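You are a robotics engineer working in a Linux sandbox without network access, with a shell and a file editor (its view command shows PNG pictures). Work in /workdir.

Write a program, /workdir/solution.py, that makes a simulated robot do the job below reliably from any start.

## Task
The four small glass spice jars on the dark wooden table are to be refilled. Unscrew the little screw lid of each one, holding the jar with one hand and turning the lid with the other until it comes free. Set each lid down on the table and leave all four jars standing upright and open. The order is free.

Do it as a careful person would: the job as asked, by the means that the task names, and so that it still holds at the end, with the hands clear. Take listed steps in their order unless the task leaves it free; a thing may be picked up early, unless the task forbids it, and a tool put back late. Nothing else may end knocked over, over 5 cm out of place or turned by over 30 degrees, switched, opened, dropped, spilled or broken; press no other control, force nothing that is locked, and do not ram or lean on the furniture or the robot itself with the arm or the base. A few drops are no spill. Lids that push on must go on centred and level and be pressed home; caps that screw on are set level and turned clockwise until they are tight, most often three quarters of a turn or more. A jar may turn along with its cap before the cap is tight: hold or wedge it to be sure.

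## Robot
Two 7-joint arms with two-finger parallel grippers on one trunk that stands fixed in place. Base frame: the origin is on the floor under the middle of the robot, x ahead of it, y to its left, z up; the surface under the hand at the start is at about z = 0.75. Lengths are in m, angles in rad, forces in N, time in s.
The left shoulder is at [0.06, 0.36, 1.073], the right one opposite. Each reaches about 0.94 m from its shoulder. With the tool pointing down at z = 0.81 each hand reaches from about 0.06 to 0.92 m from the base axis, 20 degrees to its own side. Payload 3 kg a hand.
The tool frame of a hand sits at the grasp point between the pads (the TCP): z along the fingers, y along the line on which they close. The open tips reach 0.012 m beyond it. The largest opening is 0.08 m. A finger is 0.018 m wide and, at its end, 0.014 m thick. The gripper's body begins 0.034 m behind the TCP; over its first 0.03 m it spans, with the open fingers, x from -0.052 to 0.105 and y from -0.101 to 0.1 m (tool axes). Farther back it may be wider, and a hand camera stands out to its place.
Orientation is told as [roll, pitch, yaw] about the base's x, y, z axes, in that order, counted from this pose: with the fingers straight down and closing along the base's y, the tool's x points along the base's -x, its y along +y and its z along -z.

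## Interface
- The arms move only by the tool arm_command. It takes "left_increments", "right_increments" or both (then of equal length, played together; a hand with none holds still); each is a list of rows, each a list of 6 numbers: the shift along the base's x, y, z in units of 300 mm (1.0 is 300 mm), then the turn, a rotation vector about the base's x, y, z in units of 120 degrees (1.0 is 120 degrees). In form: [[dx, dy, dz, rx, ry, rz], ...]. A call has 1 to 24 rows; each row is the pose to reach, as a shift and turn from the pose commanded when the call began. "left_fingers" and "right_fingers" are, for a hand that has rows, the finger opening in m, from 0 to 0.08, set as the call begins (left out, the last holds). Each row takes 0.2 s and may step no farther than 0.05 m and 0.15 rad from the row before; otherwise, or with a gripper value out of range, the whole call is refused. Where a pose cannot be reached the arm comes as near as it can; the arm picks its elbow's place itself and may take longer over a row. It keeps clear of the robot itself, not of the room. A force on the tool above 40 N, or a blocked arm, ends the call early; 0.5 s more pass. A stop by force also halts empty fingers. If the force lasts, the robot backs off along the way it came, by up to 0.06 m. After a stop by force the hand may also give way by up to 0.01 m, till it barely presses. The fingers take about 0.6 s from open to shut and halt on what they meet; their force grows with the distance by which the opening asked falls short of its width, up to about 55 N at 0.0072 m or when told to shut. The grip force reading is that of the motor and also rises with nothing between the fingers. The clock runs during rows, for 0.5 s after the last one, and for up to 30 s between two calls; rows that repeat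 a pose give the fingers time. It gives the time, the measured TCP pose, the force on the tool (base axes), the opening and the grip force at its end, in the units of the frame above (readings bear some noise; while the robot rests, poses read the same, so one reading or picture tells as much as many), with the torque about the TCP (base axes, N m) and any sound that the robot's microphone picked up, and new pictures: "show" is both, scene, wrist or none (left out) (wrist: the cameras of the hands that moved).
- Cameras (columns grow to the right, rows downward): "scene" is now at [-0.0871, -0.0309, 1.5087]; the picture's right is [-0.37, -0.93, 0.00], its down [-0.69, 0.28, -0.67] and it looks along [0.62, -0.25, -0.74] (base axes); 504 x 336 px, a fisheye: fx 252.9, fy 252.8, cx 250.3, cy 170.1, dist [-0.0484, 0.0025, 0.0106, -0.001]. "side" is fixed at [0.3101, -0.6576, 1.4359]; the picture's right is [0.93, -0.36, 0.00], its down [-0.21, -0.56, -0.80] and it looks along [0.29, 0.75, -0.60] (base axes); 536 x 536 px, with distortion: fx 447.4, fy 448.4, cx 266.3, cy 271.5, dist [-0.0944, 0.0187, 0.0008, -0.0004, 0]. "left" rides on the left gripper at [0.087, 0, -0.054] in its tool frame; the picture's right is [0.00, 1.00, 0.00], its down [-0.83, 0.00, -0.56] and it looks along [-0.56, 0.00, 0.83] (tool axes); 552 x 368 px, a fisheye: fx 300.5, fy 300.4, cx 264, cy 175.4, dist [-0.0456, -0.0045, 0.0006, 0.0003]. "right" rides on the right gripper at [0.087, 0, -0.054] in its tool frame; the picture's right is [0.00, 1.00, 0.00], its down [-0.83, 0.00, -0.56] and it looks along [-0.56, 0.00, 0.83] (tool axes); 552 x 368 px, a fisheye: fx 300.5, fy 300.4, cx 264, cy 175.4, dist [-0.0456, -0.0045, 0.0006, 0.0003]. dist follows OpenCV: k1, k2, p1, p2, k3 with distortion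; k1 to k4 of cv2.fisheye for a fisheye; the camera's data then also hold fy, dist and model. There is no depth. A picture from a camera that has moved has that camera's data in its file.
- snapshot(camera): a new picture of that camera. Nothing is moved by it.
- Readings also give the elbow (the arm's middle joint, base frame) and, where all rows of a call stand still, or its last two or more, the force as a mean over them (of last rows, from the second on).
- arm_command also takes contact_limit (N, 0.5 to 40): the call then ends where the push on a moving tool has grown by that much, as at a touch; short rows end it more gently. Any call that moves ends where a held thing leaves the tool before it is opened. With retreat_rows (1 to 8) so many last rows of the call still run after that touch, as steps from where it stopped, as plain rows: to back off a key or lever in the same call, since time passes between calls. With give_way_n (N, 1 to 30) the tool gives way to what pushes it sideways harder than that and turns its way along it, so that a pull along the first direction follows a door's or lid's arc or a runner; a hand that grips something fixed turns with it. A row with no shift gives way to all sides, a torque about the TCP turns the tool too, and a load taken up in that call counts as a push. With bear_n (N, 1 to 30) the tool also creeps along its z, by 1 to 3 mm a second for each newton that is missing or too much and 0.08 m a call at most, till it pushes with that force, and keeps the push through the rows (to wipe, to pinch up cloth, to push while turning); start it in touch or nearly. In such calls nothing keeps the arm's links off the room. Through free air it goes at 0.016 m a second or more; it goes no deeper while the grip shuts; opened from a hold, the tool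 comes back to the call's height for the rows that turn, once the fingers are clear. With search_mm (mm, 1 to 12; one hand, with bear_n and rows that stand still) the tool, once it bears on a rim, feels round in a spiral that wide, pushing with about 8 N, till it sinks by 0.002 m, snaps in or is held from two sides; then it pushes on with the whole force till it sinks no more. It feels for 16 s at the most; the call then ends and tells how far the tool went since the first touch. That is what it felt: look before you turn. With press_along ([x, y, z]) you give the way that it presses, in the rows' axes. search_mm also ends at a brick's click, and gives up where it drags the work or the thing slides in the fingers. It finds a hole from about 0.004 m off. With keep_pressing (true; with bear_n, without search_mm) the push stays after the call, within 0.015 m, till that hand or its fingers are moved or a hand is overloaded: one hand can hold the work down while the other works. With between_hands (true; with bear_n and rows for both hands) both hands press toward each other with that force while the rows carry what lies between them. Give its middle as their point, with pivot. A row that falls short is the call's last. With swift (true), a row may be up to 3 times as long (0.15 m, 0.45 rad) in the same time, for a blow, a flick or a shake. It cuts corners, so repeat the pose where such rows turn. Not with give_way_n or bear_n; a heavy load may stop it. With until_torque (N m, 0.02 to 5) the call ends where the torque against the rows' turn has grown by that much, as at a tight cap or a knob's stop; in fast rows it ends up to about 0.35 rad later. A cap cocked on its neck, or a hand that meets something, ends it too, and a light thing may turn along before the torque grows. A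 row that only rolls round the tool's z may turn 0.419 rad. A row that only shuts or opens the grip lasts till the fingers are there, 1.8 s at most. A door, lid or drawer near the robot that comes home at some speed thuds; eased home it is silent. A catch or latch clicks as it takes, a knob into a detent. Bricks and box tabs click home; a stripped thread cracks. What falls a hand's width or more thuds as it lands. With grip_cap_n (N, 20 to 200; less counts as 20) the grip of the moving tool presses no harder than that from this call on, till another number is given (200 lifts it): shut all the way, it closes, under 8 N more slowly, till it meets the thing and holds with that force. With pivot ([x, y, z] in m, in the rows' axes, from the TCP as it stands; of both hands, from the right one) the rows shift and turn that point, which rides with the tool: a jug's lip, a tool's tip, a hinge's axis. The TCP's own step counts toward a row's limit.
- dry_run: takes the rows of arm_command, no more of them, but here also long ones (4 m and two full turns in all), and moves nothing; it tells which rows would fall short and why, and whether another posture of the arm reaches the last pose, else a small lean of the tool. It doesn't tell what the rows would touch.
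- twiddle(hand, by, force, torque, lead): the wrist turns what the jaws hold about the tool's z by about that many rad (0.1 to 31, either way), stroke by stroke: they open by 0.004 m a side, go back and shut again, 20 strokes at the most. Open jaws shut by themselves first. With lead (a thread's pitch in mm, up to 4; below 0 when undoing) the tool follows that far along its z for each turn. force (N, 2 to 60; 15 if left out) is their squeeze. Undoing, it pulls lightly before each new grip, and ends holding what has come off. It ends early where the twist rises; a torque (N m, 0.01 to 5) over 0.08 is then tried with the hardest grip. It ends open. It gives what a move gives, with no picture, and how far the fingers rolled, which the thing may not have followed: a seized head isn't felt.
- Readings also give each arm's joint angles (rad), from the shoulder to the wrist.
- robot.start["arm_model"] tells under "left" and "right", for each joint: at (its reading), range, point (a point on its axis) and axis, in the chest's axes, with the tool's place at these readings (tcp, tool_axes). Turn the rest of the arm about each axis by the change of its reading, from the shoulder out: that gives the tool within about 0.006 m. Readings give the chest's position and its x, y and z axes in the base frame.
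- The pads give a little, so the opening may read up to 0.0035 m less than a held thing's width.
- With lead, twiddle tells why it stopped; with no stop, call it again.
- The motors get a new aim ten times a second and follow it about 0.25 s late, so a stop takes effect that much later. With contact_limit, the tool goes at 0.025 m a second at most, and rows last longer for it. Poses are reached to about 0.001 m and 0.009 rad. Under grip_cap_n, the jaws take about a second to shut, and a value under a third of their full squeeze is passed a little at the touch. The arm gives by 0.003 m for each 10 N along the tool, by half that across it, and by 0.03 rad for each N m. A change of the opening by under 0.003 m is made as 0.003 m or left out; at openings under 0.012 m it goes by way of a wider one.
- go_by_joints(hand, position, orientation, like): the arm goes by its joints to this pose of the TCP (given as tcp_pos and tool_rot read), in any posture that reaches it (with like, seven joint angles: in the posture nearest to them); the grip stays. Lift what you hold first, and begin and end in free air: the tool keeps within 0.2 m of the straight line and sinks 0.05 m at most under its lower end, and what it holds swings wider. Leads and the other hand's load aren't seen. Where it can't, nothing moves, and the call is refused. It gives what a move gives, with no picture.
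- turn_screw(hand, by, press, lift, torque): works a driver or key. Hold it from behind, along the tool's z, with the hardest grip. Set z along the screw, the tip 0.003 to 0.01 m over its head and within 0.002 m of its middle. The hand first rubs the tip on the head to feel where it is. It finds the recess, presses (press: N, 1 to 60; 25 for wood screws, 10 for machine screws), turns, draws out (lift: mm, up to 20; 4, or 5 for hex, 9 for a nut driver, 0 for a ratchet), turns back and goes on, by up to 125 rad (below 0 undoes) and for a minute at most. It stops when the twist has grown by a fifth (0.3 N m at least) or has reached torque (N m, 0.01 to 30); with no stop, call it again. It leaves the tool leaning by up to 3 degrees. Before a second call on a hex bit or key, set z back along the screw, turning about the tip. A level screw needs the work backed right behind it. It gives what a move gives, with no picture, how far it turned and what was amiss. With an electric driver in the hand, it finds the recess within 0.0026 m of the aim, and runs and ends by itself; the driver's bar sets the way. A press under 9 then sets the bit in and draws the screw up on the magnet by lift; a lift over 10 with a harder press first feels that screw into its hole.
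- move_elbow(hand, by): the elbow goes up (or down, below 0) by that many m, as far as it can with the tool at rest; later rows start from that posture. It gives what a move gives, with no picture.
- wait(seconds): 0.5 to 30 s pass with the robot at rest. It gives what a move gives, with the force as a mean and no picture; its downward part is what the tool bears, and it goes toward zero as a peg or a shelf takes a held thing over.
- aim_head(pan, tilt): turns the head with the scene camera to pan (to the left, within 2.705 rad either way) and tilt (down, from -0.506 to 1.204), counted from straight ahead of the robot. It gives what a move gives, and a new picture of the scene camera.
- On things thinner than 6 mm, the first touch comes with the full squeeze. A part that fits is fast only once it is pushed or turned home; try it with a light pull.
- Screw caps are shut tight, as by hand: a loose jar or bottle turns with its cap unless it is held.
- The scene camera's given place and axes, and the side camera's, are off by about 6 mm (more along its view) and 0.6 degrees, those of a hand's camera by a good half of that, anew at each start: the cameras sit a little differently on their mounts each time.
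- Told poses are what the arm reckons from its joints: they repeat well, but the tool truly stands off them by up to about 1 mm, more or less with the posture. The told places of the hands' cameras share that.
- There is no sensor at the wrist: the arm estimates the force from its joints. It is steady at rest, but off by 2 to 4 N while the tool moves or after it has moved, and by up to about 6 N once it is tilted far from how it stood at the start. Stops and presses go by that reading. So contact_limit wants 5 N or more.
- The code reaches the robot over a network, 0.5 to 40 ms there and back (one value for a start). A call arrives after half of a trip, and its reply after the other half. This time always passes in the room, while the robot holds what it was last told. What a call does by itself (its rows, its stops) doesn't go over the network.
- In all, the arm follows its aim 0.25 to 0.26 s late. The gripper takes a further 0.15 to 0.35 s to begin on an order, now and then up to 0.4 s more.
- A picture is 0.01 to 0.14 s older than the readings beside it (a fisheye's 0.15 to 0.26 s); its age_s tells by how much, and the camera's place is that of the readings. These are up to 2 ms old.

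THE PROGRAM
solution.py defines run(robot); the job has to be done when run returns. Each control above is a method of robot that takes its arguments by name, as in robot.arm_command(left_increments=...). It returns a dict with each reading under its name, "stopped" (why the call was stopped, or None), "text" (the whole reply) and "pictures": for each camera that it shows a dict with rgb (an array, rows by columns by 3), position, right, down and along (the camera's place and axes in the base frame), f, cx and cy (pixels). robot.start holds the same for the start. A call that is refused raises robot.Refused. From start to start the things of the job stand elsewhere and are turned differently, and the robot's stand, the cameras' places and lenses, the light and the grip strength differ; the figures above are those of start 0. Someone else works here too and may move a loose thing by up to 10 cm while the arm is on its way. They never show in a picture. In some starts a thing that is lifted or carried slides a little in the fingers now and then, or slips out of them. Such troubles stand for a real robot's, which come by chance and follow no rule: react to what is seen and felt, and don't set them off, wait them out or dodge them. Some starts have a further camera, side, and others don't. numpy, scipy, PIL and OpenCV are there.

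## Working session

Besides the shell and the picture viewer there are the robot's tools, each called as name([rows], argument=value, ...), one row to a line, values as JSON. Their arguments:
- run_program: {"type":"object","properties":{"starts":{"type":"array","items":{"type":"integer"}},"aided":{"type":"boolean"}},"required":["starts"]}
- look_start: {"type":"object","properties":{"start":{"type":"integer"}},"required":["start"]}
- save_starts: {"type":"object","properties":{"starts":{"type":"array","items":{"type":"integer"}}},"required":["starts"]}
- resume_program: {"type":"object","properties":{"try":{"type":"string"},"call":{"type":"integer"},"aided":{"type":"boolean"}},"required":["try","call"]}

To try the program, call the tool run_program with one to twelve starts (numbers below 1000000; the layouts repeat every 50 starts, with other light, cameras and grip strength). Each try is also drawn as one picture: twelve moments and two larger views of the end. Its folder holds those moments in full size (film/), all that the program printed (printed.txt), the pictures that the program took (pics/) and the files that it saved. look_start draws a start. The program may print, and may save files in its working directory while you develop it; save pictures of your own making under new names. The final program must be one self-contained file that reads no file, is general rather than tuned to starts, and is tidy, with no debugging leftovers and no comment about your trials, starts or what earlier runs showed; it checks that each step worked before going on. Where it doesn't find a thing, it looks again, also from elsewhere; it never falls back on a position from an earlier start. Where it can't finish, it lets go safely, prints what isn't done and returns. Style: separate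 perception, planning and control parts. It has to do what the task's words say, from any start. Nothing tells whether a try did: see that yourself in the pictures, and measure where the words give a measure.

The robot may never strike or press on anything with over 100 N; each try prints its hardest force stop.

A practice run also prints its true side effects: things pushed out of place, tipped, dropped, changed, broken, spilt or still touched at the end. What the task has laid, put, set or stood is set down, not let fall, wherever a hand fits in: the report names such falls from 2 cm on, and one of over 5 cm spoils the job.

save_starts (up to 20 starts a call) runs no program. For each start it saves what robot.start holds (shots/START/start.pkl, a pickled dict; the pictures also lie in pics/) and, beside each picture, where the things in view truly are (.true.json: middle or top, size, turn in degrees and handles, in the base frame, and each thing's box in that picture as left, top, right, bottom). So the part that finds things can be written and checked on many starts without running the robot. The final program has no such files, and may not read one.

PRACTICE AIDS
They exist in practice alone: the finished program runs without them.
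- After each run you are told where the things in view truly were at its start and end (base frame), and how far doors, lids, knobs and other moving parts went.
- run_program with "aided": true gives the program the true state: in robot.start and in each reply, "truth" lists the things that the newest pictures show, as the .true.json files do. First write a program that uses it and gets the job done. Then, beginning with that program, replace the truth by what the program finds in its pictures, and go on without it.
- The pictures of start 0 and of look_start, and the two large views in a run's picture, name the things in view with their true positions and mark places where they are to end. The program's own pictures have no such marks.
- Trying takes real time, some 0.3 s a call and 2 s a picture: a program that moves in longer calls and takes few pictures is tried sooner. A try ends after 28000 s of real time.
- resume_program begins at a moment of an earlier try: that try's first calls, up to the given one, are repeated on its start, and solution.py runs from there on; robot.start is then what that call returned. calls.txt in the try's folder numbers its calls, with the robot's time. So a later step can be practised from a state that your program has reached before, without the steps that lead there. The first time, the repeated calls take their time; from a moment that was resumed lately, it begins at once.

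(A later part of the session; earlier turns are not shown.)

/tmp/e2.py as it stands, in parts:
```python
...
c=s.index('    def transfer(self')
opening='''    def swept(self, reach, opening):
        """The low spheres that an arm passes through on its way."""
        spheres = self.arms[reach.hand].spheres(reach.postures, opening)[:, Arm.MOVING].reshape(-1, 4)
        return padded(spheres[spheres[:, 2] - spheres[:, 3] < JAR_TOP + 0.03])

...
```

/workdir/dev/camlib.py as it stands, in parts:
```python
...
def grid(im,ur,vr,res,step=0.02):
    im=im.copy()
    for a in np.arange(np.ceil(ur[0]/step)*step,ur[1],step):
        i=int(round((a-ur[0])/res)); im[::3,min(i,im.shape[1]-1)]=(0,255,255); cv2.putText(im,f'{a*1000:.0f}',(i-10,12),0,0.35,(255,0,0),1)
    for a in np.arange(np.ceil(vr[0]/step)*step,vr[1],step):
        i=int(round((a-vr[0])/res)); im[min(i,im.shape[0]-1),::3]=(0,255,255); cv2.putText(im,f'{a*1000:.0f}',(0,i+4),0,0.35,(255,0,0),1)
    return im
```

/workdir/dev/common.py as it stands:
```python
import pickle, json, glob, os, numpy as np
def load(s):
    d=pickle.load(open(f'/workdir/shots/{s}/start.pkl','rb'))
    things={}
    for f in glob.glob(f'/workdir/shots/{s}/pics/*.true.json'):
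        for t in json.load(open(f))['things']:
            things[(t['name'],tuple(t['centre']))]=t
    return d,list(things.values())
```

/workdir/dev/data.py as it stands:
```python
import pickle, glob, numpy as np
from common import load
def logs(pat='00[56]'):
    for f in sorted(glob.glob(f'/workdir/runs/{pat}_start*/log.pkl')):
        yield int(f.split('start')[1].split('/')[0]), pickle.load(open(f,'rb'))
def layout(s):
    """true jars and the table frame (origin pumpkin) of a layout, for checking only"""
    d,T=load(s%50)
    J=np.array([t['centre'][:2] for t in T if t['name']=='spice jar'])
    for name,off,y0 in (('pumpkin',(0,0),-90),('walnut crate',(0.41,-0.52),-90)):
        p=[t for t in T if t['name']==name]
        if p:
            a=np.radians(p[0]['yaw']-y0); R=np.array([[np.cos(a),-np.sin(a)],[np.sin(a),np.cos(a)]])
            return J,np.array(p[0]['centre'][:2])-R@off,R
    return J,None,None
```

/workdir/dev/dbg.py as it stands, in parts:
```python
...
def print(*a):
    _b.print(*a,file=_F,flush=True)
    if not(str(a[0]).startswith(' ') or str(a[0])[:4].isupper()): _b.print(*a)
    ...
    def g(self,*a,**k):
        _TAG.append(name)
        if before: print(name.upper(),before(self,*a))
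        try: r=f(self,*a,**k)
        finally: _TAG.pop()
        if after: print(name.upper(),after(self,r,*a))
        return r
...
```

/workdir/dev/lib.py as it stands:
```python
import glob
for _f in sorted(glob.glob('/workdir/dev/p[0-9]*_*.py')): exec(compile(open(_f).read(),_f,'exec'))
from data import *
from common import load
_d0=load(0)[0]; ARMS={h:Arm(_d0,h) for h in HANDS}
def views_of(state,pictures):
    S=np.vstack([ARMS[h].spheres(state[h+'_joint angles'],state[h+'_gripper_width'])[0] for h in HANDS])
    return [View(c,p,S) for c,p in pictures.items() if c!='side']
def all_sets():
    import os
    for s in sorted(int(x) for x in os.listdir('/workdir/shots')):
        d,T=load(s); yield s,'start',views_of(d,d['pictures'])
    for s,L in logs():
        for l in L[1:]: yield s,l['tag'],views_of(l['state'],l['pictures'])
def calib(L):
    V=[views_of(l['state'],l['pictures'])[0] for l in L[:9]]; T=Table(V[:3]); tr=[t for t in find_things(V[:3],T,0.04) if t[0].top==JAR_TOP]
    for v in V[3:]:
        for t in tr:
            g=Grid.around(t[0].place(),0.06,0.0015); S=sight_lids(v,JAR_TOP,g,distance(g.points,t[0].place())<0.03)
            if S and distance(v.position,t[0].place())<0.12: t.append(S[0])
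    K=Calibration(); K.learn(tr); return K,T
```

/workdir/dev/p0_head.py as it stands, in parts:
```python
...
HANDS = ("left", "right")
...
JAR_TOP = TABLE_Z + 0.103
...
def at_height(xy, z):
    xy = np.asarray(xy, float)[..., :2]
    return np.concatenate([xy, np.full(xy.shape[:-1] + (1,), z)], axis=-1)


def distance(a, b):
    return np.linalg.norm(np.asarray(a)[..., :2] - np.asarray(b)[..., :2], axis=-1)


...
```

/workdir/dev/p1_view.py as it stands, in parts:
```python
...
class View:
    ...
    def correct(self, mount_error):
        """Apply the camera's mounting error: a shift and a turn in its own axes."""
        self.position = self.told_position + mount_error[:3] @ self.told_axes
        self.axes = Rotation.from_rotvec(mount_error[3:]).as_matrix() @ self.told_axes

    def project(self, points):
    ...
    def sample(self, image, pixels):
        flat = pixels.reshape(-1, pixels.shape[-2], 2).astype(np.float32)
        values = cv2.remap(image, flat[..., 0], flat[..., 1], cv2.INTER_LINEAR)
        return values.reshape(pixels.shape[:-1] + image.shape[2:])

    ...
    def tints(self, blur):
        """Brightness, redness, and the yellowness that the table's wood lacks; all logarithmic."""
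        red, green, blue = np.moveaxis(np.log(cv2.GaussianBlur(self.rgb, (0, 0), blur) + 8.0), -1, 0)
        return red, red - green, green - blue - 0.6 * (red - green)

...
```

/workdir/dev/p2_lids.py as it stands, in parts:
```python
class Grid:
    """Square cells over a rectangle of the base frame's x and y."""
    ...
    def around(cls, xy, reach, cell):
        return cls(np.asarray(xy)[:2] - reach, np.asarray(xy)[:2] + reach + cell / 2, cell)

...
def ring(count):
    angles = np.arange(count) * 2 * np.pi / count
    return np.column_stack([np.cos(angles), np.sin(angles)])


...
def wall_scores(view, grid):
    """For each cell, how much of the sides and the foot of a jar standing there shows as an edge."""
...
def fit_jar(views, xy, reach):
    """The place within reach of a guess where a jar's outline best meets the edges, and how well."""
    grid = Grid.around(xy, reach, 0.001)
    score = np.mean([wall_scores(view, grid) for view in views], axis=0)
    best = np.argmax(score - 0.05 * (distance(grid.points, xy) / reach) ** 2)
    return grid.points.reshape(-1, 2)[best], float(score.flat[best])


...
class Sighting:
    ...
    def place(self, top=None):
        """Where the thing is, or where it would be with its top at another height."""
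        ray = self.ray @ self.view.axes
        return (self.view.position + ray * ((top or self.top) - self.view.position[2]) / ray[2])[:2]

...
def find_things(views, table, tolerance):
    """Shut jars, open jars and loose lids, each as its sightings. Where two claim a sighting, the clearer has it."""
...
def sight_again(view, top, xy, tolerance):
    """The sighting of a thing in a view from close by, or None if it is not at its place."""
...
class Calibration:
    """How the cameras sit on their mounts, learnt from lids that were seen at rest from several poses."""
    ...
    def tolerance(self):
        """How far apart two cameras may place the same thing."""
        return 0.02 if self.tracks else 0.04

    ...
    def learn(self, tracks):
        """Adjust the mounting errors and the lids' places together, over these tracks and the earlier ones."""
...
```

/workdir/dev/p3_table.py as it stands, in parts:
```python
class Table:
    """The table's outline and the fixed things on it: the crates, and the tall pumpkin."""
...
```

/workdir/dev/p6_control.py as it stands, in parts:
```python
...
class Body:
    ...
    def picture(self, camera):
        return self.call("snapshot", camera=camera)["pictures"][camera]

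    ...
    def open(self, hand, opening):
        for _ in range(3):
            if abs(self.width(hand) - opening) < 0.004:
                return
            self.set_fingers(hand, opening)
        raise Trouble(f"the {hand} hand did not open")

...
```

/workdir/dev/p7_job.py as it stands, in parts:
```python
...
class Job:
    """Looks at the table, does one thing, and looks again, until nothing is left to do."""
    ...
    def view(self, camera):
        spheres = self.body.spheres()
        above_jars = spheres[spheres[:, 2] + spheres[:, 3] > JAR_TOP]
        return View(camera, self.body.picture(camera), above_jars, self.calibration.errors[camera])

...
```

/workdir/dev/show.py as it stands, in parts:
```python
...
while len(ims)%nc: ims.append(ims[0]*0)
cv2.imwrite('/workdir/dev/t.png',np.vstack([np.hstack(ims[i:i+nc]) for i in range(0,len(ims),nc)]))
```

run_program(starts=[105,106,120], aided=true)

```text
start 105: the program ran to its end; ended at 524 s after 341 calls; force stops 0; side effects: none; picture: runs/013_start105/film.png
truly, at the start (base frame, m): spice jar middle [0.621, -0.098, 0.8], turned -136.0 degrees; spice jar middle [0.591, 0.065, 0.8], turned -32.0 degrees; spice jar middle [0.433, 0.156, 0.8], turned 169.0 degrees; spice jar middle [0.426, -0.143, 0.8], turned 123.0 degrees; lid middle [0.591, 0.065, 0.844], turned -32.0 degrees; lid middle [0.621, -0.098, 0.844], turned -136.0 degrees; lid middle [0.433, 0.156, 0.844], turned 169.0 degrees; lid middle [0.426, -0.143, 0.844], turned 123.0 degrees; quince middle [0.833, 0.203, 0.795], turned -173.0 degrees; quince middle [0.832, 0.299, 0.797], turned -157.0 degrees; pumpkin middle [0.489, 0.447, 0.837], turned -90.0 degrees; quince middle [0.833, 0.393, 0.797],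 turned -55.0 degrees; quince middle [0.926, 0.202, 0.797], turned -21.0 degrees; quince crate middle [0.879, 0.346, 0.8], turned -90.0 degrees; quince middle [0.925, 0.298, 0.799], turned 46.0 degrees; walnut middle [0.847, -0.184, 0.771], turned 29.0 degrees
truly, at the end (base frame, m): spice jar middle [0.621, -0.098, 0.8], turned -136.0 degrees; spice jar middle [0.588, 0.065, 0.8], turned -25.0 degrees; spice jar middle [0.432, 0.156, 0.8], turned 169.0 degrees; spice jar middle [0.426, -0.143, 0.8], turned 123.0 degrees; pumpkin middle [0.489, 0.447, 0.837], turned -90.0 degrees
Looking again, because TEST DROP 1.
Looking again, because TEST DROP 2.
Looking again, because TEST DROP 3.
Looking again, because TEST DROP 4.
All four jars stand open, and their lids lie on the table.

start 106: the program ran to its end; ended at 1025 s after 669 calls; force stops 0; side effects: none; picture: runs/013_start106/film.png
truly, at the start (base frame, m): spice jar middle [0.478, -0.248, 0.8], turned 129.0 degrees; spice jar middle [0.455, -0.158, 0.8], turned 0.0 degrees; spice jar middle [0.553, 0.025, 0.8], turned -32.0 degrees; spice jar middle [0.571, -0.242, 0.8], turned -5.0 degrees; lid middle [0.553, 0.025, 0.844], turned -32.0 degrees; lid middle [0.478, -0.248, 0.844], turned 129.0 degrees; lid middle [0.455, -0.158, 0.844], turned 0.0 degrees; lid middle [0.571, -0.242, 0.844], turned -5.0 degrees; walnut middle [0.831, 0.044, 0.772], turned -91.0 degrees
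truly, at the end (base frame, m): spice jar middle [0.478, -0.249, 0.8], turned 128.0 degrees; spice jar middle [0.455, -0.16, 0.8], turned 5.0 degrees; spice jar middle [0.552, 0.025, 0.8], turned -33.0 degrees; spice jar middle [0.571, -0.242, 0.8], turned -5.0 degrees; lid middle [0.452, -0.162, 0.852], turned -43.0 degrees; pumpkin middle [0.425, 0.5, 0.837], turned -83.0 degrees
Looking again, because TEST DROP 1.
Looking again, because the right camera shows no lid at [ 0.506 -0.142].
Looking again, because the left camera shows no lid at [ 0.502 -0.146].
Looking again, because the left camera shows no lid at [ 0.502 -0.146].
Looking again, because the left camera shows no lid at [ 0.502 -0.146].
Looking again, because the left camera shows no lid at [ 0.503 -0.146].
Looking again, because TEST DROP 2.
Looking again, because the right camera shows no lid at [ 0.604 -0.2  ].
Looking again, because the left camera shows no lid at [ 0.603 -0.205].
Looking again, because the left camera shows no lid at [ 0.602 -0.205].
Looking again, because the left camera shows no lid at [ 0.602 -0.205].
Looking again, because the left camera shows no lid at [ 0.602 -0.205].
Looking again, because the right camera shows no lid at [ 0.506 -0.145].
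Looking again, because the left camera shows no lid at [ 0.502 -0.146].
Looking again, because the left camera shows no lid at [ 0.503 -0.146].
Looking again, because the left camera shows no lid at [ 0.503 -0.146].
Looking again, because the left camera shows no lid at [ 0.503 -0.147].
Looking again, because TEST DROP 3.
Looking again, because TEST DROP 4.
Looking again, because the left camera shows no shut jar at [ 0.458 -0.167].
Looking again, because the right camera shows no shut jar at [ 0.454 -0.16 ].
Looking again, because the right camera shows no shut jar at [ 0.458 -0.164].
Looking again, because the right camera shows no shut jar at [ 0.458 -0.163].
Not done: the shut jar at x = 0.45, y = -0.16 has not been opened; the lid at x = 0.60, y = -0.20 lies where it fell; the lid at x = 0.51, y = -0.14 lies where it fell.

start 120: the program ran to its end; ended at 620 s after 408 calls; force stops 1, the hardest at 40 N; side effects: none; picture: runs/013_start120/film.png
truly, at the start (base frame, m): spice jar middle [0.353, 0.042, 0.8], turned 37.0 degrees; spice jar middle [0.402, 0.18, 0.8], turned -45.0 degrees; spice jar middle [0.623, 0.147, 0.8], turned 21.0 degrees; spice jar middle [0.503, -0.093, 0.8], turned 178.0 degrees; lid middle [0.402, 0.18, 0.844], turned -45.0 degrees; lid middle [0.503, -0.093, 0.844], turned 178.0 degrees; lid middle [0.623, 0.147, 0.844], turned 21.0 degrees; lid middle [0.353, 0.042, 0.844], turned 37.0 degrees; walnut middle [0.819, -0.136, 0.771], turned 174.0 degrees; walnut middle [0.826, -0.184, 0.771], turned 24.0 degrees; pumpkin middle [0.532, 0.479, 0.837], turned -96.0 degrees; walnut middle [0.828, -0.054, 0.772], turned -103.0 degrees; walnut middle [0.859, -0.11, 0.771], turned 23.0 degrees; walnut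 middle [0.873, -0.158, 0.771], turned -176.0 degrees; walnut middle [0.869, -0.061, 0.771], turned -176.0 degrees; walnut middle [0.853, -0.015, 0.771], turned -84.0 degrees
truly, at the end (base frame, m): spice jar middle [0.353, 0.042, 0.8], turned 37.0 degrees; spice jar middle [0.401, 0.18, 0.8], turned -45.0 degrees; spice jar middle [0.623, 0.147, 0.8], turned 24.0 degrees; spice jar middle [0.502, -0.094, 0.8], turned 177.0 degrees
Looking again, because TEST DROP 1.
Looking again, because the left hand did not arrive: stopped in row 1 (left hand): the force on the tool passed its limit at 40 N (the readings are from after the stop); the commanded pose is now the measured one.
Looking again, because TEST DROP 2.
Looking again, because the left camera shows no lid at [0.453 0.178].
Looking again, because the left camera shows no lid at [0.453 0.178].
Looking again, because the right camera shows no lid at [0.452 0.178].
Looking again, because the right camera shows no lid at [0.452 0.178].
Looking again, because the right camera shows no lid at [0.452 0.178].
Looking again, because TEST DROP 3.
Looking again, because TEST DROP 4.
Not done: the lid at x = 0.45, y = 0.18 lies where it fell.
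```

```bash
cd /workdir/dev && cat > crops.py <<'EOF'
"""crops.py RUN  idx:x,y,z ... -> t.png with zoomed crops of logged snapshots;  crops.py RUN lists the snapshots"""
from lib import *
import sys
L=pickle.load(open(glob.glob(f'/workdir/runs/{sys.argv[1]}/log.pkl')[0],'rb'))
if len(sys.argv)==2:
    print(' '.join('%d:%s%s%.0f'%(i,l['tag'][:2],list(l['pictures'])[0][0].upper(),l['state']['time']) for i,l in enumerate(L) if l['tag']!='survey' or 'left' in l['pictures'])); sys.exit()
ims=[]
for a in sys.argv[2:]:
    if ':' not in a: L=pickle.load(open(glob.glob(f'/workdir/runs/{a}/log.pkl')[0],'rb')); continue
    I,p=a.split(':'); p=np.array([float(x) for x in p.split(',')])
    for i in I.split('+'):
        l=L[int(i)]; v=views_of(l['state'],l['pictures'])[0]; c=v.project(p); r=int(0.06*v.picture['f']/np.linalg.norm(p-v.position))
        im=cv2.getRectSubPix(v.rgb.astype(np.uint8),(2*r,2*r),(float(c[0]),float(c[1]))); im=cv2.resize(im,(240,240),interpolation=cv2.INTER_CUBIC)[...,::-1].copy()
        cv2.putText(im,f'{i} {v.camera}',(4,16),0,0.5,(0,255,0),1); ims.append(im)
while len(ims)%5: ims.append(ims[0]*0)
cv2.imwrite('/workdir/dev/t.png',np.vstack([np.hstack(ims[i:i+5]) for i in range(0,len(ims),5)]))
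EOF
python3 crops.py 013_start106; echo; python3 crops.py 013_start120; echo; cd ../runs/013_start120; n=$(grep -n "passed its limit" trace.txt | head -1 | cut -d: -f1); sed -n "$((n-10)),$((n+3))p" trace.txt | cut -c1-170
```

```text
0:suL7 3:siL12 4:siL16 5:siL19 6:suL23 9:siR28 10:siR31 11:siR35 12:suL39 15:siR47 16:siR53 17:siR58 18:suL124 21:suL129 22:suL134 23:siR148 24:siR150 25:suL158 28:suL162 29:suL167 30:siL178 31:siL181 32:suL188 35:suL192 36:suL197 37:siL208 38:siL210 39:suL217 42:suL221 43:suL227 44:siL238 45:siL240 46:suL247 49:suL251 50:suL256 51:siL267 52:siL270 53:suL276 56:suL281 57:suL286 58:siR296 59:siR302 60:siR307 61:suL368 64:suL372 65:suL377 66:siR391 67:siR394 68:suL402 71:suL406 72:suL412 73:siL423 74:siL425 75:suL432 78:suL436 79:suL441 80:siL453 81:siL455 82:suL462 85:suL467 86:suL472 87:siL483 88:siL485 89:suL492 92:suL496 93:suL502 94:siL513 95:siL515 96:suL522 99:suL526 100:suL532 101:siR544 102:suL552 105:suL556 106:suL561 107:siL572 108:siL574 109:suL581 112:suL586 113:suL590 114:siL601 115:siL604 116:suL611 119:suL615 120:suL620 121:siL631 122:siL633 123:suL640 126:suL645 127:suL650 128:siL661 129:siL663 130:suL670 133:suL674 134:suL679 135:siL690 136:siL697 137:siL701 138:suL764 141:suL769 142:suL774 143:siR784 144:siR787 145:suL804 148:suL808 149:suL813 150:siL824 151:siL831 152:siL835 153:suL898 156:suL903 157:suL908 158:siL918 159:siL924 160:suL932 163:suL936 164:suL941 165:siR952 166:suL957 169:suL962 170:suL967 171:siR978 172:siR980 173:suL986 176:suL990 177:suL995 178:siR1006 179:siR1008 180:suL1013 183:suL1018 184:suL1022

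0:suL7 3:siL11 4:siL15 5:siL18 6:suL22 9:siR27 10:siR31 11:siR34 12:suL38 15:siR49 16:siR55 17:siR59 18:suL124 21:siL132 22:siL134 23:suL151 26:siR158 27:siR164 28:siR169 29:suL222 32:siR229 33:siR235 34:siR240 35:suL272 38:siL281 39:siL283 40:suL291 43:siL300 44:siL302 45:suL310 48:siR319 49:siR322 50:suL328 53:siR337 54:siR339 55:suL347 58:siR356 59:siR358 60:suL365 63:siR373 64:siR379 65:siR384 66:suL445 69:suL449 70:suL454 71:siL464 72:siL467 73:suL485 76:siR492 77:siR498 78:siR502 79:suL563 82:siR570 83:siR576 84:siR581 85:suL620

    t=190.9 unscrew arm l p=[0.4022, 0.1797, 0.85] F=[-1.4, -0.5, -0.5] Tz=0.02 w=0.038 oF=[0.4, 0.8, 2.5] ow=0.0413  
    t=193.6 unscrew arm l p=[0.4024, 0.1801, 0.8509] F=[-0.5, 3.8, -0.2] Tz=0.08 w=0.038 oF=[1.1, -1.8, 2.5] ow=0.0413  
    t=194.7 lid_lifts arm l p=[0.4021, 0.1804, 0.8529] F=[1.2, 3.0, -10.6] Tz=0.08 w=0.038 oF=[-0.4, -2.3, 7.5] ow=0.0413  
    t=195.4 lid_lifts arm l p=[0.4018, 0.1803, 0.8508] F=[-0.2, 4.6, -1.4] Tz=0.19 w=0.038 oF=[0.0, -2.1, 2.3] ow=0.0413  
LID_LIFTS False
    t=196.4 unscrew arm l p=[0.402, 0.1799, 0.8511] F=[-1.1, 1.3, -0.1] Tz=0.17 w=0.0558 oF=[-0.1, -0.6, 2.5] ow=0.0413  
    t=199.1 unscrew arm l p=[0.4024, 0.1794, 0.8502] F=[-1.3, -0.9, 0.6] Tz=0.07 w=0.0558 oF=[-0.6, 1.0, 1.8] ow=0.0413  
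    t=200.7 unscrew arm l p=[0.4022, 0.1797, 0.8504] F=[-0.7, -1.3, -0.8] Tz=0.12 w=0.0383 oF=[-0.1, 1.6, 2.3] ow=0.0413  
    t=203.4 unscrew arm l p=[0.4022, 0.1801, 0.8514] F=[1.0, 2.8, -0.5] Tz=0.14 w=0.0383 oF=[0.0, -2.3, 3.6] ow=0.0413  
    t=204.5 lid_lifts arm l p=[0.4019, 0.1809, 0.8531] F=[1.5, 1.9, -8.4] Tz=0.1 w=0.0383 oF=[0.2, 0.1, 6.0] ow=0.0413  
    t=205.4 lid_lifts arm l p=[0.4016, 0.1801, 0.8512] F=[0.7, 1.2, 1.0] Tz=0.12 w=0.0383 oF=[0.7, 0.0, 0.4] ow=0.0413 stopped in row 1 (left hand): the force on the tool
    t=206.5 open_jar arm l p=[0.4015, 0.1801, 0.8512] F=[0.5, -0.2, 1.2] Tz=0.11 w=0.0442 oF=[0.8, 0.7, -1.4] ow=0.0413  
    t=207.6 open_jar arm l p=[0.4016, 0.1802, 0.8512] F=[0.4, -0.1, 1.2] Tz=0.11 w=0.0561 oF=[0.8, 0.5, -1.5] ow=0.0413  
    t=209.8 open_jar arm l p=[0.4021, 0.1807, 1.0006] F=[0.4, 0.1, 0.1] Tz=0.18 w=0.0561 oF=[0.9, 1.2, -2.1] ow=0.0413  
```

```bash
cd /workdir/dev && python3 crops.py 013_start106 18+23+24+30+31:0.503,-0.145,0.76 61+66+67+73+74:0.603,-0.203,0.76 153+158+159+171+172:0.453,-0.161,0.85 013_start120 35+38+39+48+49:0.452,0.178,0.76; grep -h "^SURVEY" ../runs/013_start106/trace.txt | sed -n '3,5p;$p'; grep -h "SIGHT.* lid" ../runs/013_*/trace.txt | awk '{print $2,$NF}' | tr '\n' ';'
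```

```text
SURVEY t=39 S[0.553, 0.025]3:2.01 S[0.455, -0.159]3:1.61 S[0.572, -0.244]3:1.67 S[0.478, -0.249]3:1.49
SURVEY t=136 S[0.553, 0.025]5:2.07 S[0.455, -0.159]3:1.40 S[0.571, -0.243]4:1.57 O[0.479, -0.243]4:0.99 L[0.506, -0.144]3:1.14
SURVEY t=170 S[0.553, 0.025]5:2.08 S[0.455, -0.159]3:1.51 S[0.571, -0.243]4:1.60 O[0.479, -0.243]4:0.98 L[0.506, -0.145]3:1.21
SURVEY t=1025 O[0.552, 0.024]5:1.11 S[0.453, -0.161]3:1.42 O[0.571, -0.243]4:0.91 O[0.476, -0.25]4:1.04 L[0.603, -0.202]5:1.95 L[0.506, -0.145]3:1.09 L[0.6, -0.08]2:0.86
right q=0.76;right q=0.77;right q=0.82;right q=0.68;left q=0.66;left q=0.24;right q=0.17;left q=0.45;left q=0.46;left q=0.45;left q=0.46;right q=0.18;left q=0.84;left q=0.76;left q=0.82;left q=0.75;left q=0.43;left q=0.49;left q=0.45;left q=0.43;right q=0.43;right q=0.09;left q=0.68;left q=0.79;left q=0.62;left q=0.70;right q=0.70;right q=0.72;right q=0.71;left q=0.33;left q=0.44;
```

View /workdir/dev/t.png

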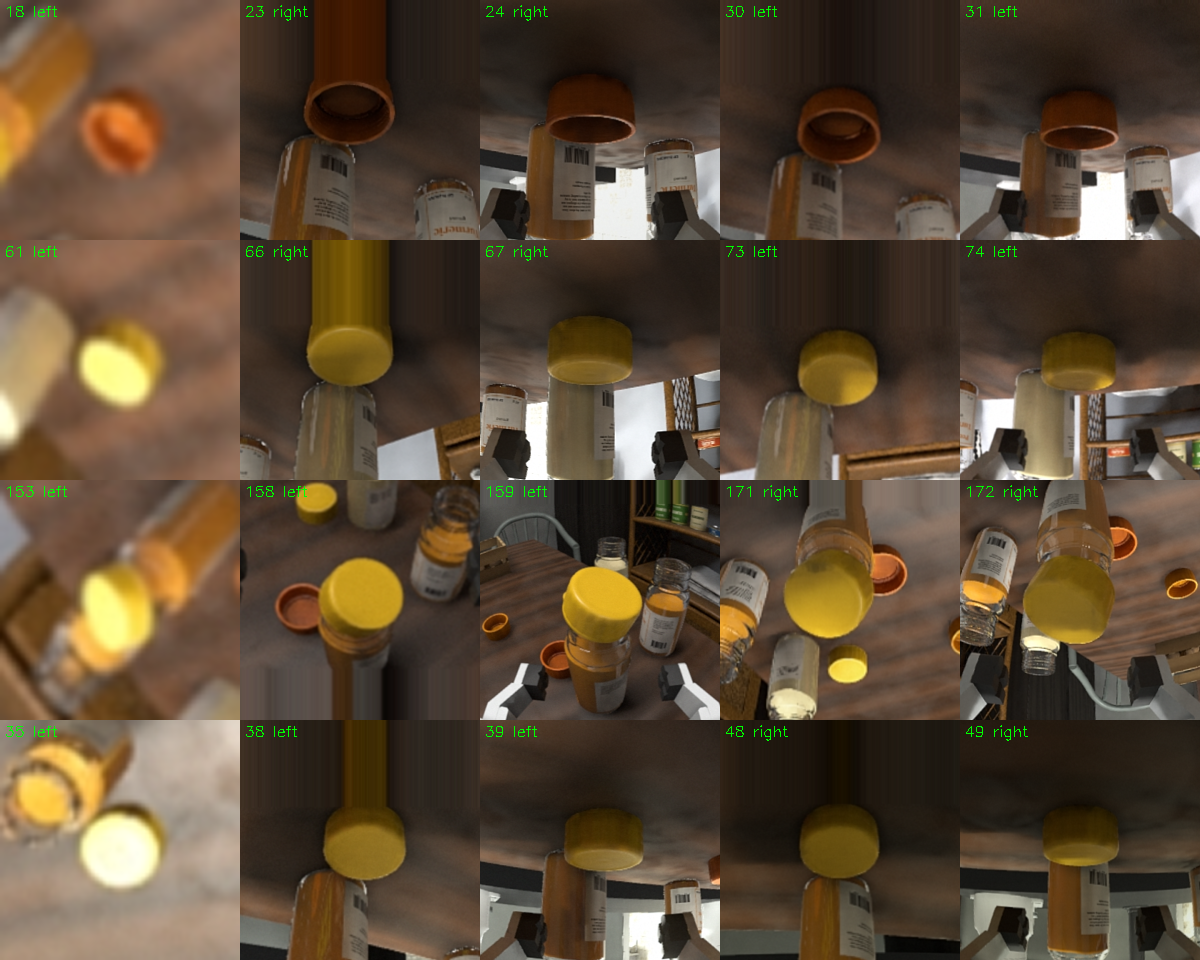

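```bash
cd /workdir/dev && cat >> lib.py <<'EOF'
def calib2(L):
    """replay of Job.prepare on a log of the present program"""
    K=Calibration(); T=None; i=0
    def vw(l):
        v=views_of(l['state'],l['pictures'])[0]; v.correct(K.errors[v.camera]); return v
    for h in HANDS:
        V=[]
        while L[i]['tag']=='survey': V.append(vw(L[i])); i+=1
        T=T or Table(V[:3]); tr=[t for t in find_things(V,T,K.tolerance()) if t[0].top==JAR_TOP][:4]
        while L[i]['tag']=='sight':
            v=vw(L[i]); p=np.array(L[i]['state'][v.camera+'_tcp_pos'][:2]); i+=1
            t=min(tr,key=lambda t:distance(t[0].place(),p)); s=sight_again(v,JAR_TOP,p,0.018)
            if s: t.append(s)
        K.learn(tr)
    return K,T,vw,i
def true_jars(l): return np.array([t['centre'][:2] for t in l['truth'] if t['name']=='spice jar']).reshape(-1,2)
EOF
cat > t_wall.py <<'EOF'
from lib import *
import sys
rng=np.random.default_rng(0); R={}
for s,L in logs(sys.argv[1]):
    K,T,vw,i0=calib2(L)
    for i,l in enumerate(L):
        if i<i0 or l['tag']!='sight': continue
        v=vw(l); p=np.array(l['state'][v.camera+'_tcp_pos']); w=l['state'][v.camera+'_gripper_width']; J=true_jars(l)
        if not len(J): continue
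        j=J[distance(J,p).argmin()]
        if distance(j,p)>0.045: continue
        lid=any(t['name']=='lid' and distance(t['centre'],j)<0.02 for t in l['truth'])
        key=('hold' if w>0.06 or w<0.05 else 'top', round(p[2],2), round(w,2), lid)
        a=rng.uniform(0,6.3); u=np.array([np.cos(a),np.sin(a)])
        xy,f=fit_jar([v],j+0.005*u,0.009); f2=[fit_jar([v],j+d*u,0.009)[1] for d in (0.025,0.06)]
        R.setdefault(key,[]).append([1000*distance(xy,j),f,*f2])
for k in sorted(R): print(k,len(R[k]),np.percentile(R[k],[0,50,90,100],axis=0).round(2).T.tolist())
EOF
python3 t_wall.py '01[23]'
```

```text
('hold', np.float64(0.81), 0.04, True) 31 [[0.53, 5.85, 11.31, 13.88], [0.48, 0.65, 0.8, 0.86], [0.0, 0.38, 0.73, 0.88], [0.0, 0.34, 0.61, 0.7]]
('hold', np.float64(0.81), 0.07, True) 32 [[0.15, 2.56, 4.63, 5.38], [0.58, 0.79, 0.89, 0.94], [0.35, 0.51, 0.67, 0.84], [0.0, 0.49, 0.68, 0.73]]
('hold', np.float64(0.93), 0.07, True) 32 [[2.07, 9.74, 13.19, 14.85], [0.63, 0.77, 0.9, 0.94], [0.11, 0.48, 0.83, 0.89], [0.0, 0.33, 0.54, 0.68]]
('top', np.float64(0.89), 0.06, False) 8 [[0.87, 1.26, 3.08, 3.71], [0.66, 0.87, 0.9, 0.92], [0.22, 0.43, 0.54, 0.74], [0.18, 0.41, 0.71, 1.0]]
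('top', np.float64(0.89), 0.06, True) 9 [[0.65, 1.5, 2.89, 3.08], [0.75, 0.89, 0.91, 0.94], [0.32, 0.42, 0.57, 0.72], [0.13, 0.5, 0.64, 0.78]]
('top', np.float64(0.96), 0.06, False) 8 [[0.66, 1.63, 3.34, 3.59], [0.58, 0.8, 0.87, 0.88], [0.26, 0.42, 0.5, 0.58], [0.15, 0.29, 0.6, 1.0]]
('top', np.float64(0.96), 0.06, True) 10 [[0.94, 2.73, 7.49, 13.29], [0.73, 0.78, 0.89, 0.91], [0.34, 0.44, 0.63, 0.68], [0.11, 0.5, 1.0, 1.0]]
```

```bash
cd /workdir/dev && cat > mkopen.py <<'EOF'
from lib import *
out=[]
for pat in ('011','01[2-9]','0[2-9][0-9]'):
  for s,L in logs(pat):
    if not L[0]['truth']: continue
    if pat=='011':
        K,T=calib(L); i0=9
    else: K,T,_,i0=calib2(L)
    for l in L[i0:]:
        if l['tag'] not in('sight','top'): continue
        c=list(l['pictures'])[0]; p=np.array(l['state'][c+'_tcp_pos']); J=true_jars(l)
        if not len(J) or distance(J,p).min()>0.012: continue
        j=J[distance(J,p).argmin()]
        if any(t['name']=='lid' and distance(t['centre'],j)<0.02 for t in l['truth']): continue
        out.append((l,K.errors[c],j,p))
pickle.dump(out,open('open.pkl','wb')); print(len(out))
EOF
python3 mkopen.py; cat > t_o2.py <<'EOF'
from lib import *
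D=pickle.load(open('open.pkl','rb')); ims=[]
for l,e,j,p in [d for d in D if d[3][2]>0.92][::2][:10]+[d for d in D if d[3][2]<0.92][1::4][:5]:
    v=views_of(l['state'],l['pictures'])[0]; v.correct(e); q=at_height(j,0.815); c=v.project(q); r=int(0.05*v.picture['f']/np.linalg.norm(q-v.position))
    im=cv2.getRectSubPix(v.rgb.astype(np.uint8),(2*r,2*r),(float(c[0]),float(c[1]))); im=cv2.resize(im,(260,260),interpolation=cv2.INTER_CUBIC)[...,::-1].copy()
    for u in v.project(at_height(j+0.0168*ring(6),0.85)): cv2.circle(im,tuple(np.rint((u-c)*130/r+129.5).astype(int)),1,(0,255,0),-1)
    ims.append(im)
cv2.imwrite('t.png',np.vstack([np.hstack(ims[i:i+5]) for i in range(0,15,5)]))
EOF
python3 t_o2.py
```

```text
46
```

View /workdir/dev/t.png

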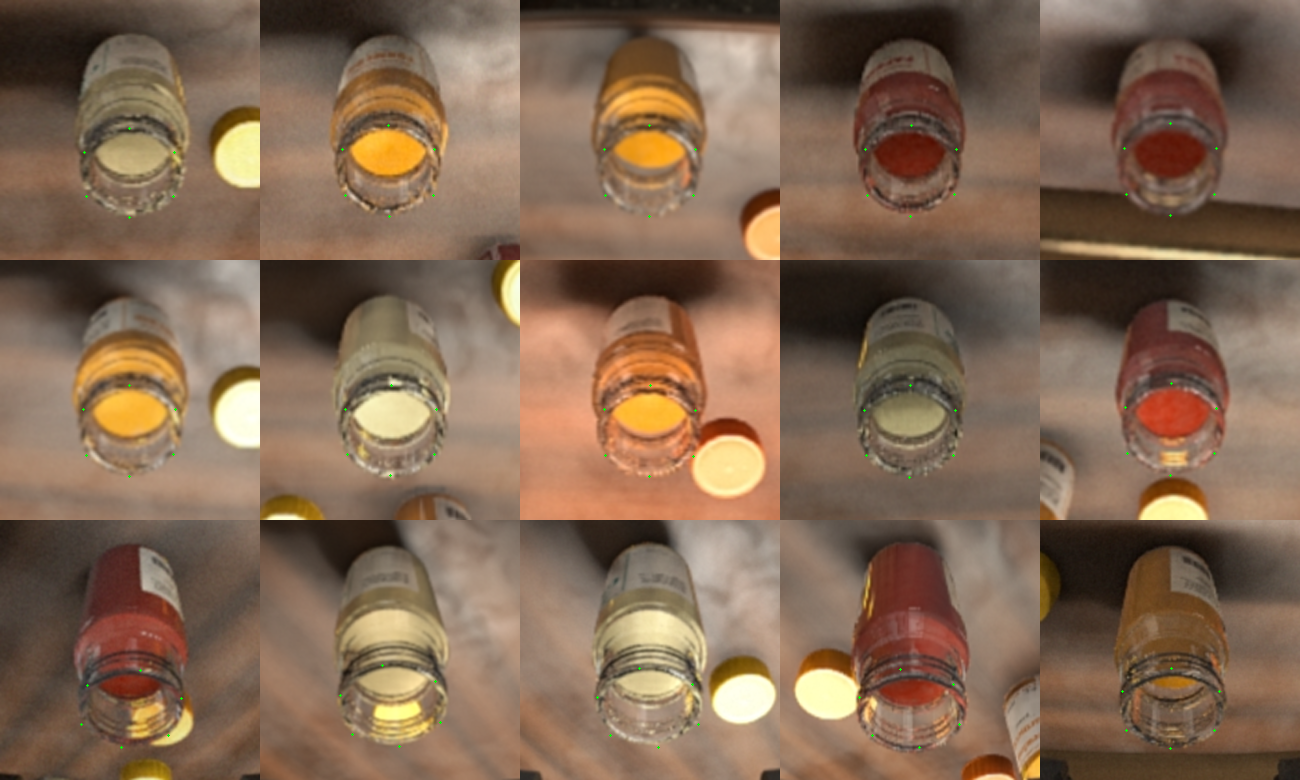

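```bash
cd /workdir/dev && cat > t_o3.py <<'EOF'
from lib import *
D=pickle.load(open('open.pkl','rb')); R={}
def rim_scores(view,grid,mode,r,z):
    b=view.tints(0.6)[0]; mm=0.001*view.picture['f']/np.linalg.norm(at_height(grid.points.mean((0,1)),z)-view.position)
    def at(img,rad): return view.sample(img,view.project(at_height(grid.points[:,:,None]+rad*ring(32),z)))
    if mode=='E':
        e=cv2.GaussianBlur(np.abs(b-cv2.GaussianBlur(b,(0,0),1.0*mm)),(0,0),0.5*mm)
        c=np.tanh((at(e,r)-np.minimum(at(e,r-0.005),at(e,r+0.005)))/0.05)
    elif mode=='E2':
        e=cv2.GaussianBlur(np.abs(b-cv2.GaussianBlur(b,(0,0),1.0*mm)),(0,0),0.5*mm)
        c=np.tanh((at(e,r)-(at(e,r-0.005)+at(e,r+0.005))/2)/0.05)
    else:
        d=np.min([at(b,r+k) for k in (-0.001,0,0.001)],axis=0)
        c=np.tanh((np.minimum(at(b,r-0.004),at(b,r+0.004))-d)/0.2)
    return np.sort(c,axis=-1)[...,:24].mean(-1)
for l,e,j,p in D:
    v=views_of(l['state'],l['pictures'])[0]; v.correct(e); g=Grid.around(j,0.05,0.001); d=distance(g.points,j); w=wall_scores(v,g)
    for mode in ('E','E2','D'):
        s0=rim_scores(v,g,mode,0.016,0.8495)
        for k in (0,0.5):
            s=s0+k*w
            R.setdefault((p[2]>0.92,mode,k),[]).append([1000*d.flat[s.argmax()],s[d<0.004].max(),s[d>0.008].max(),s[d>0.015].max()])
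for k in sorted(R): print(k,len(R[k]),np.percentile(R[k],[0,50,100],axis=0).round(2).T.tolist())
EOF
python3 t_o3.py
```

```text
(np.False_, 'D', 0) 23 [[0.0, 4.47, 36.35], [0.02, 0.38, 0.57], [0.0, 0.22, 0.37], [-0.0, 0.17, 0.29]]
(np.False_, 'D', 0.5) 23 [[0.0, 2.24, 7.81], [0.33, 0.75, 1.01], [0.21, 0.39, 0.58], [0.21, 0.3, 0.51]]
(np.False_, 'E', 0) 23 [[0.0, 2.0, 20.52], [0.54, 0.74, 0.9], [0.43, 0.61, 0.76], [0.43, 0.58, 0.76]]
(np.False_, 'E', 0.5) 23 [[0.0, 1.41, 5.0], [0.88, 1.11, 1.29], [0.61, 0.81, 1.1], [0.55, 0.72, 0.9]]
(np.False_, 'E2', 0) 23 [[0.0, 2.24, 21.26], [0.13, 0.48, 0.72], [0.14, 0.27, 0.6], [0.11, 0.25, 0.6]]
(np.False_, 'E2', 0.5) 23 [[0.0, 2.0, 6.4], [0.46, 0.83, 1.13], [0.33, 0.5, 0.71], [0.3, 0.49, 0.71]]
(np.True_, 'D', 0) 23 [[2.0, 4.12, 29.02], [0.02, 0.47, 0.7], [-0.0, 0.19, 0.35], [-0.0, 0.19, 0.35]]
(np.True_, 'D', 0.5) 23 [[2.0, 4.0, 6.08], [0.36, 0.84, 1.11], [0.2, 0.3, 0.52], [0.2, 0.3, 0.52]]
(np.True_, 'E', 0) 23 [[0.0, 2.0, 5.0], [0.46, 0.65, 0.82], [0.28, 0.47, 0.59], [0.28, 0.46, 0.59]]
(np.True_, 'E', 0.5) 23 [[0.0, 1.41, 4.12], [0.86, 1.01, 1.22], [0.47, 0.6, 0.69], [0.44, 0.58, 0.67]]
(np.True_, 'E2', 0) 23 [[0.0, 2.0, 4.12], [0.31, 0.47, 0.7], [0.08, 0.22, 0.4], [0.06, 0.21, 0.4]]
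(np.True_, 'E2', 0.5) 23 [[0.0, 2.0, 4.12], [0.67, 0.83, 1.1], [0.24, 0.36, 0.48], [0.24, 0.36, 0.48]]
```

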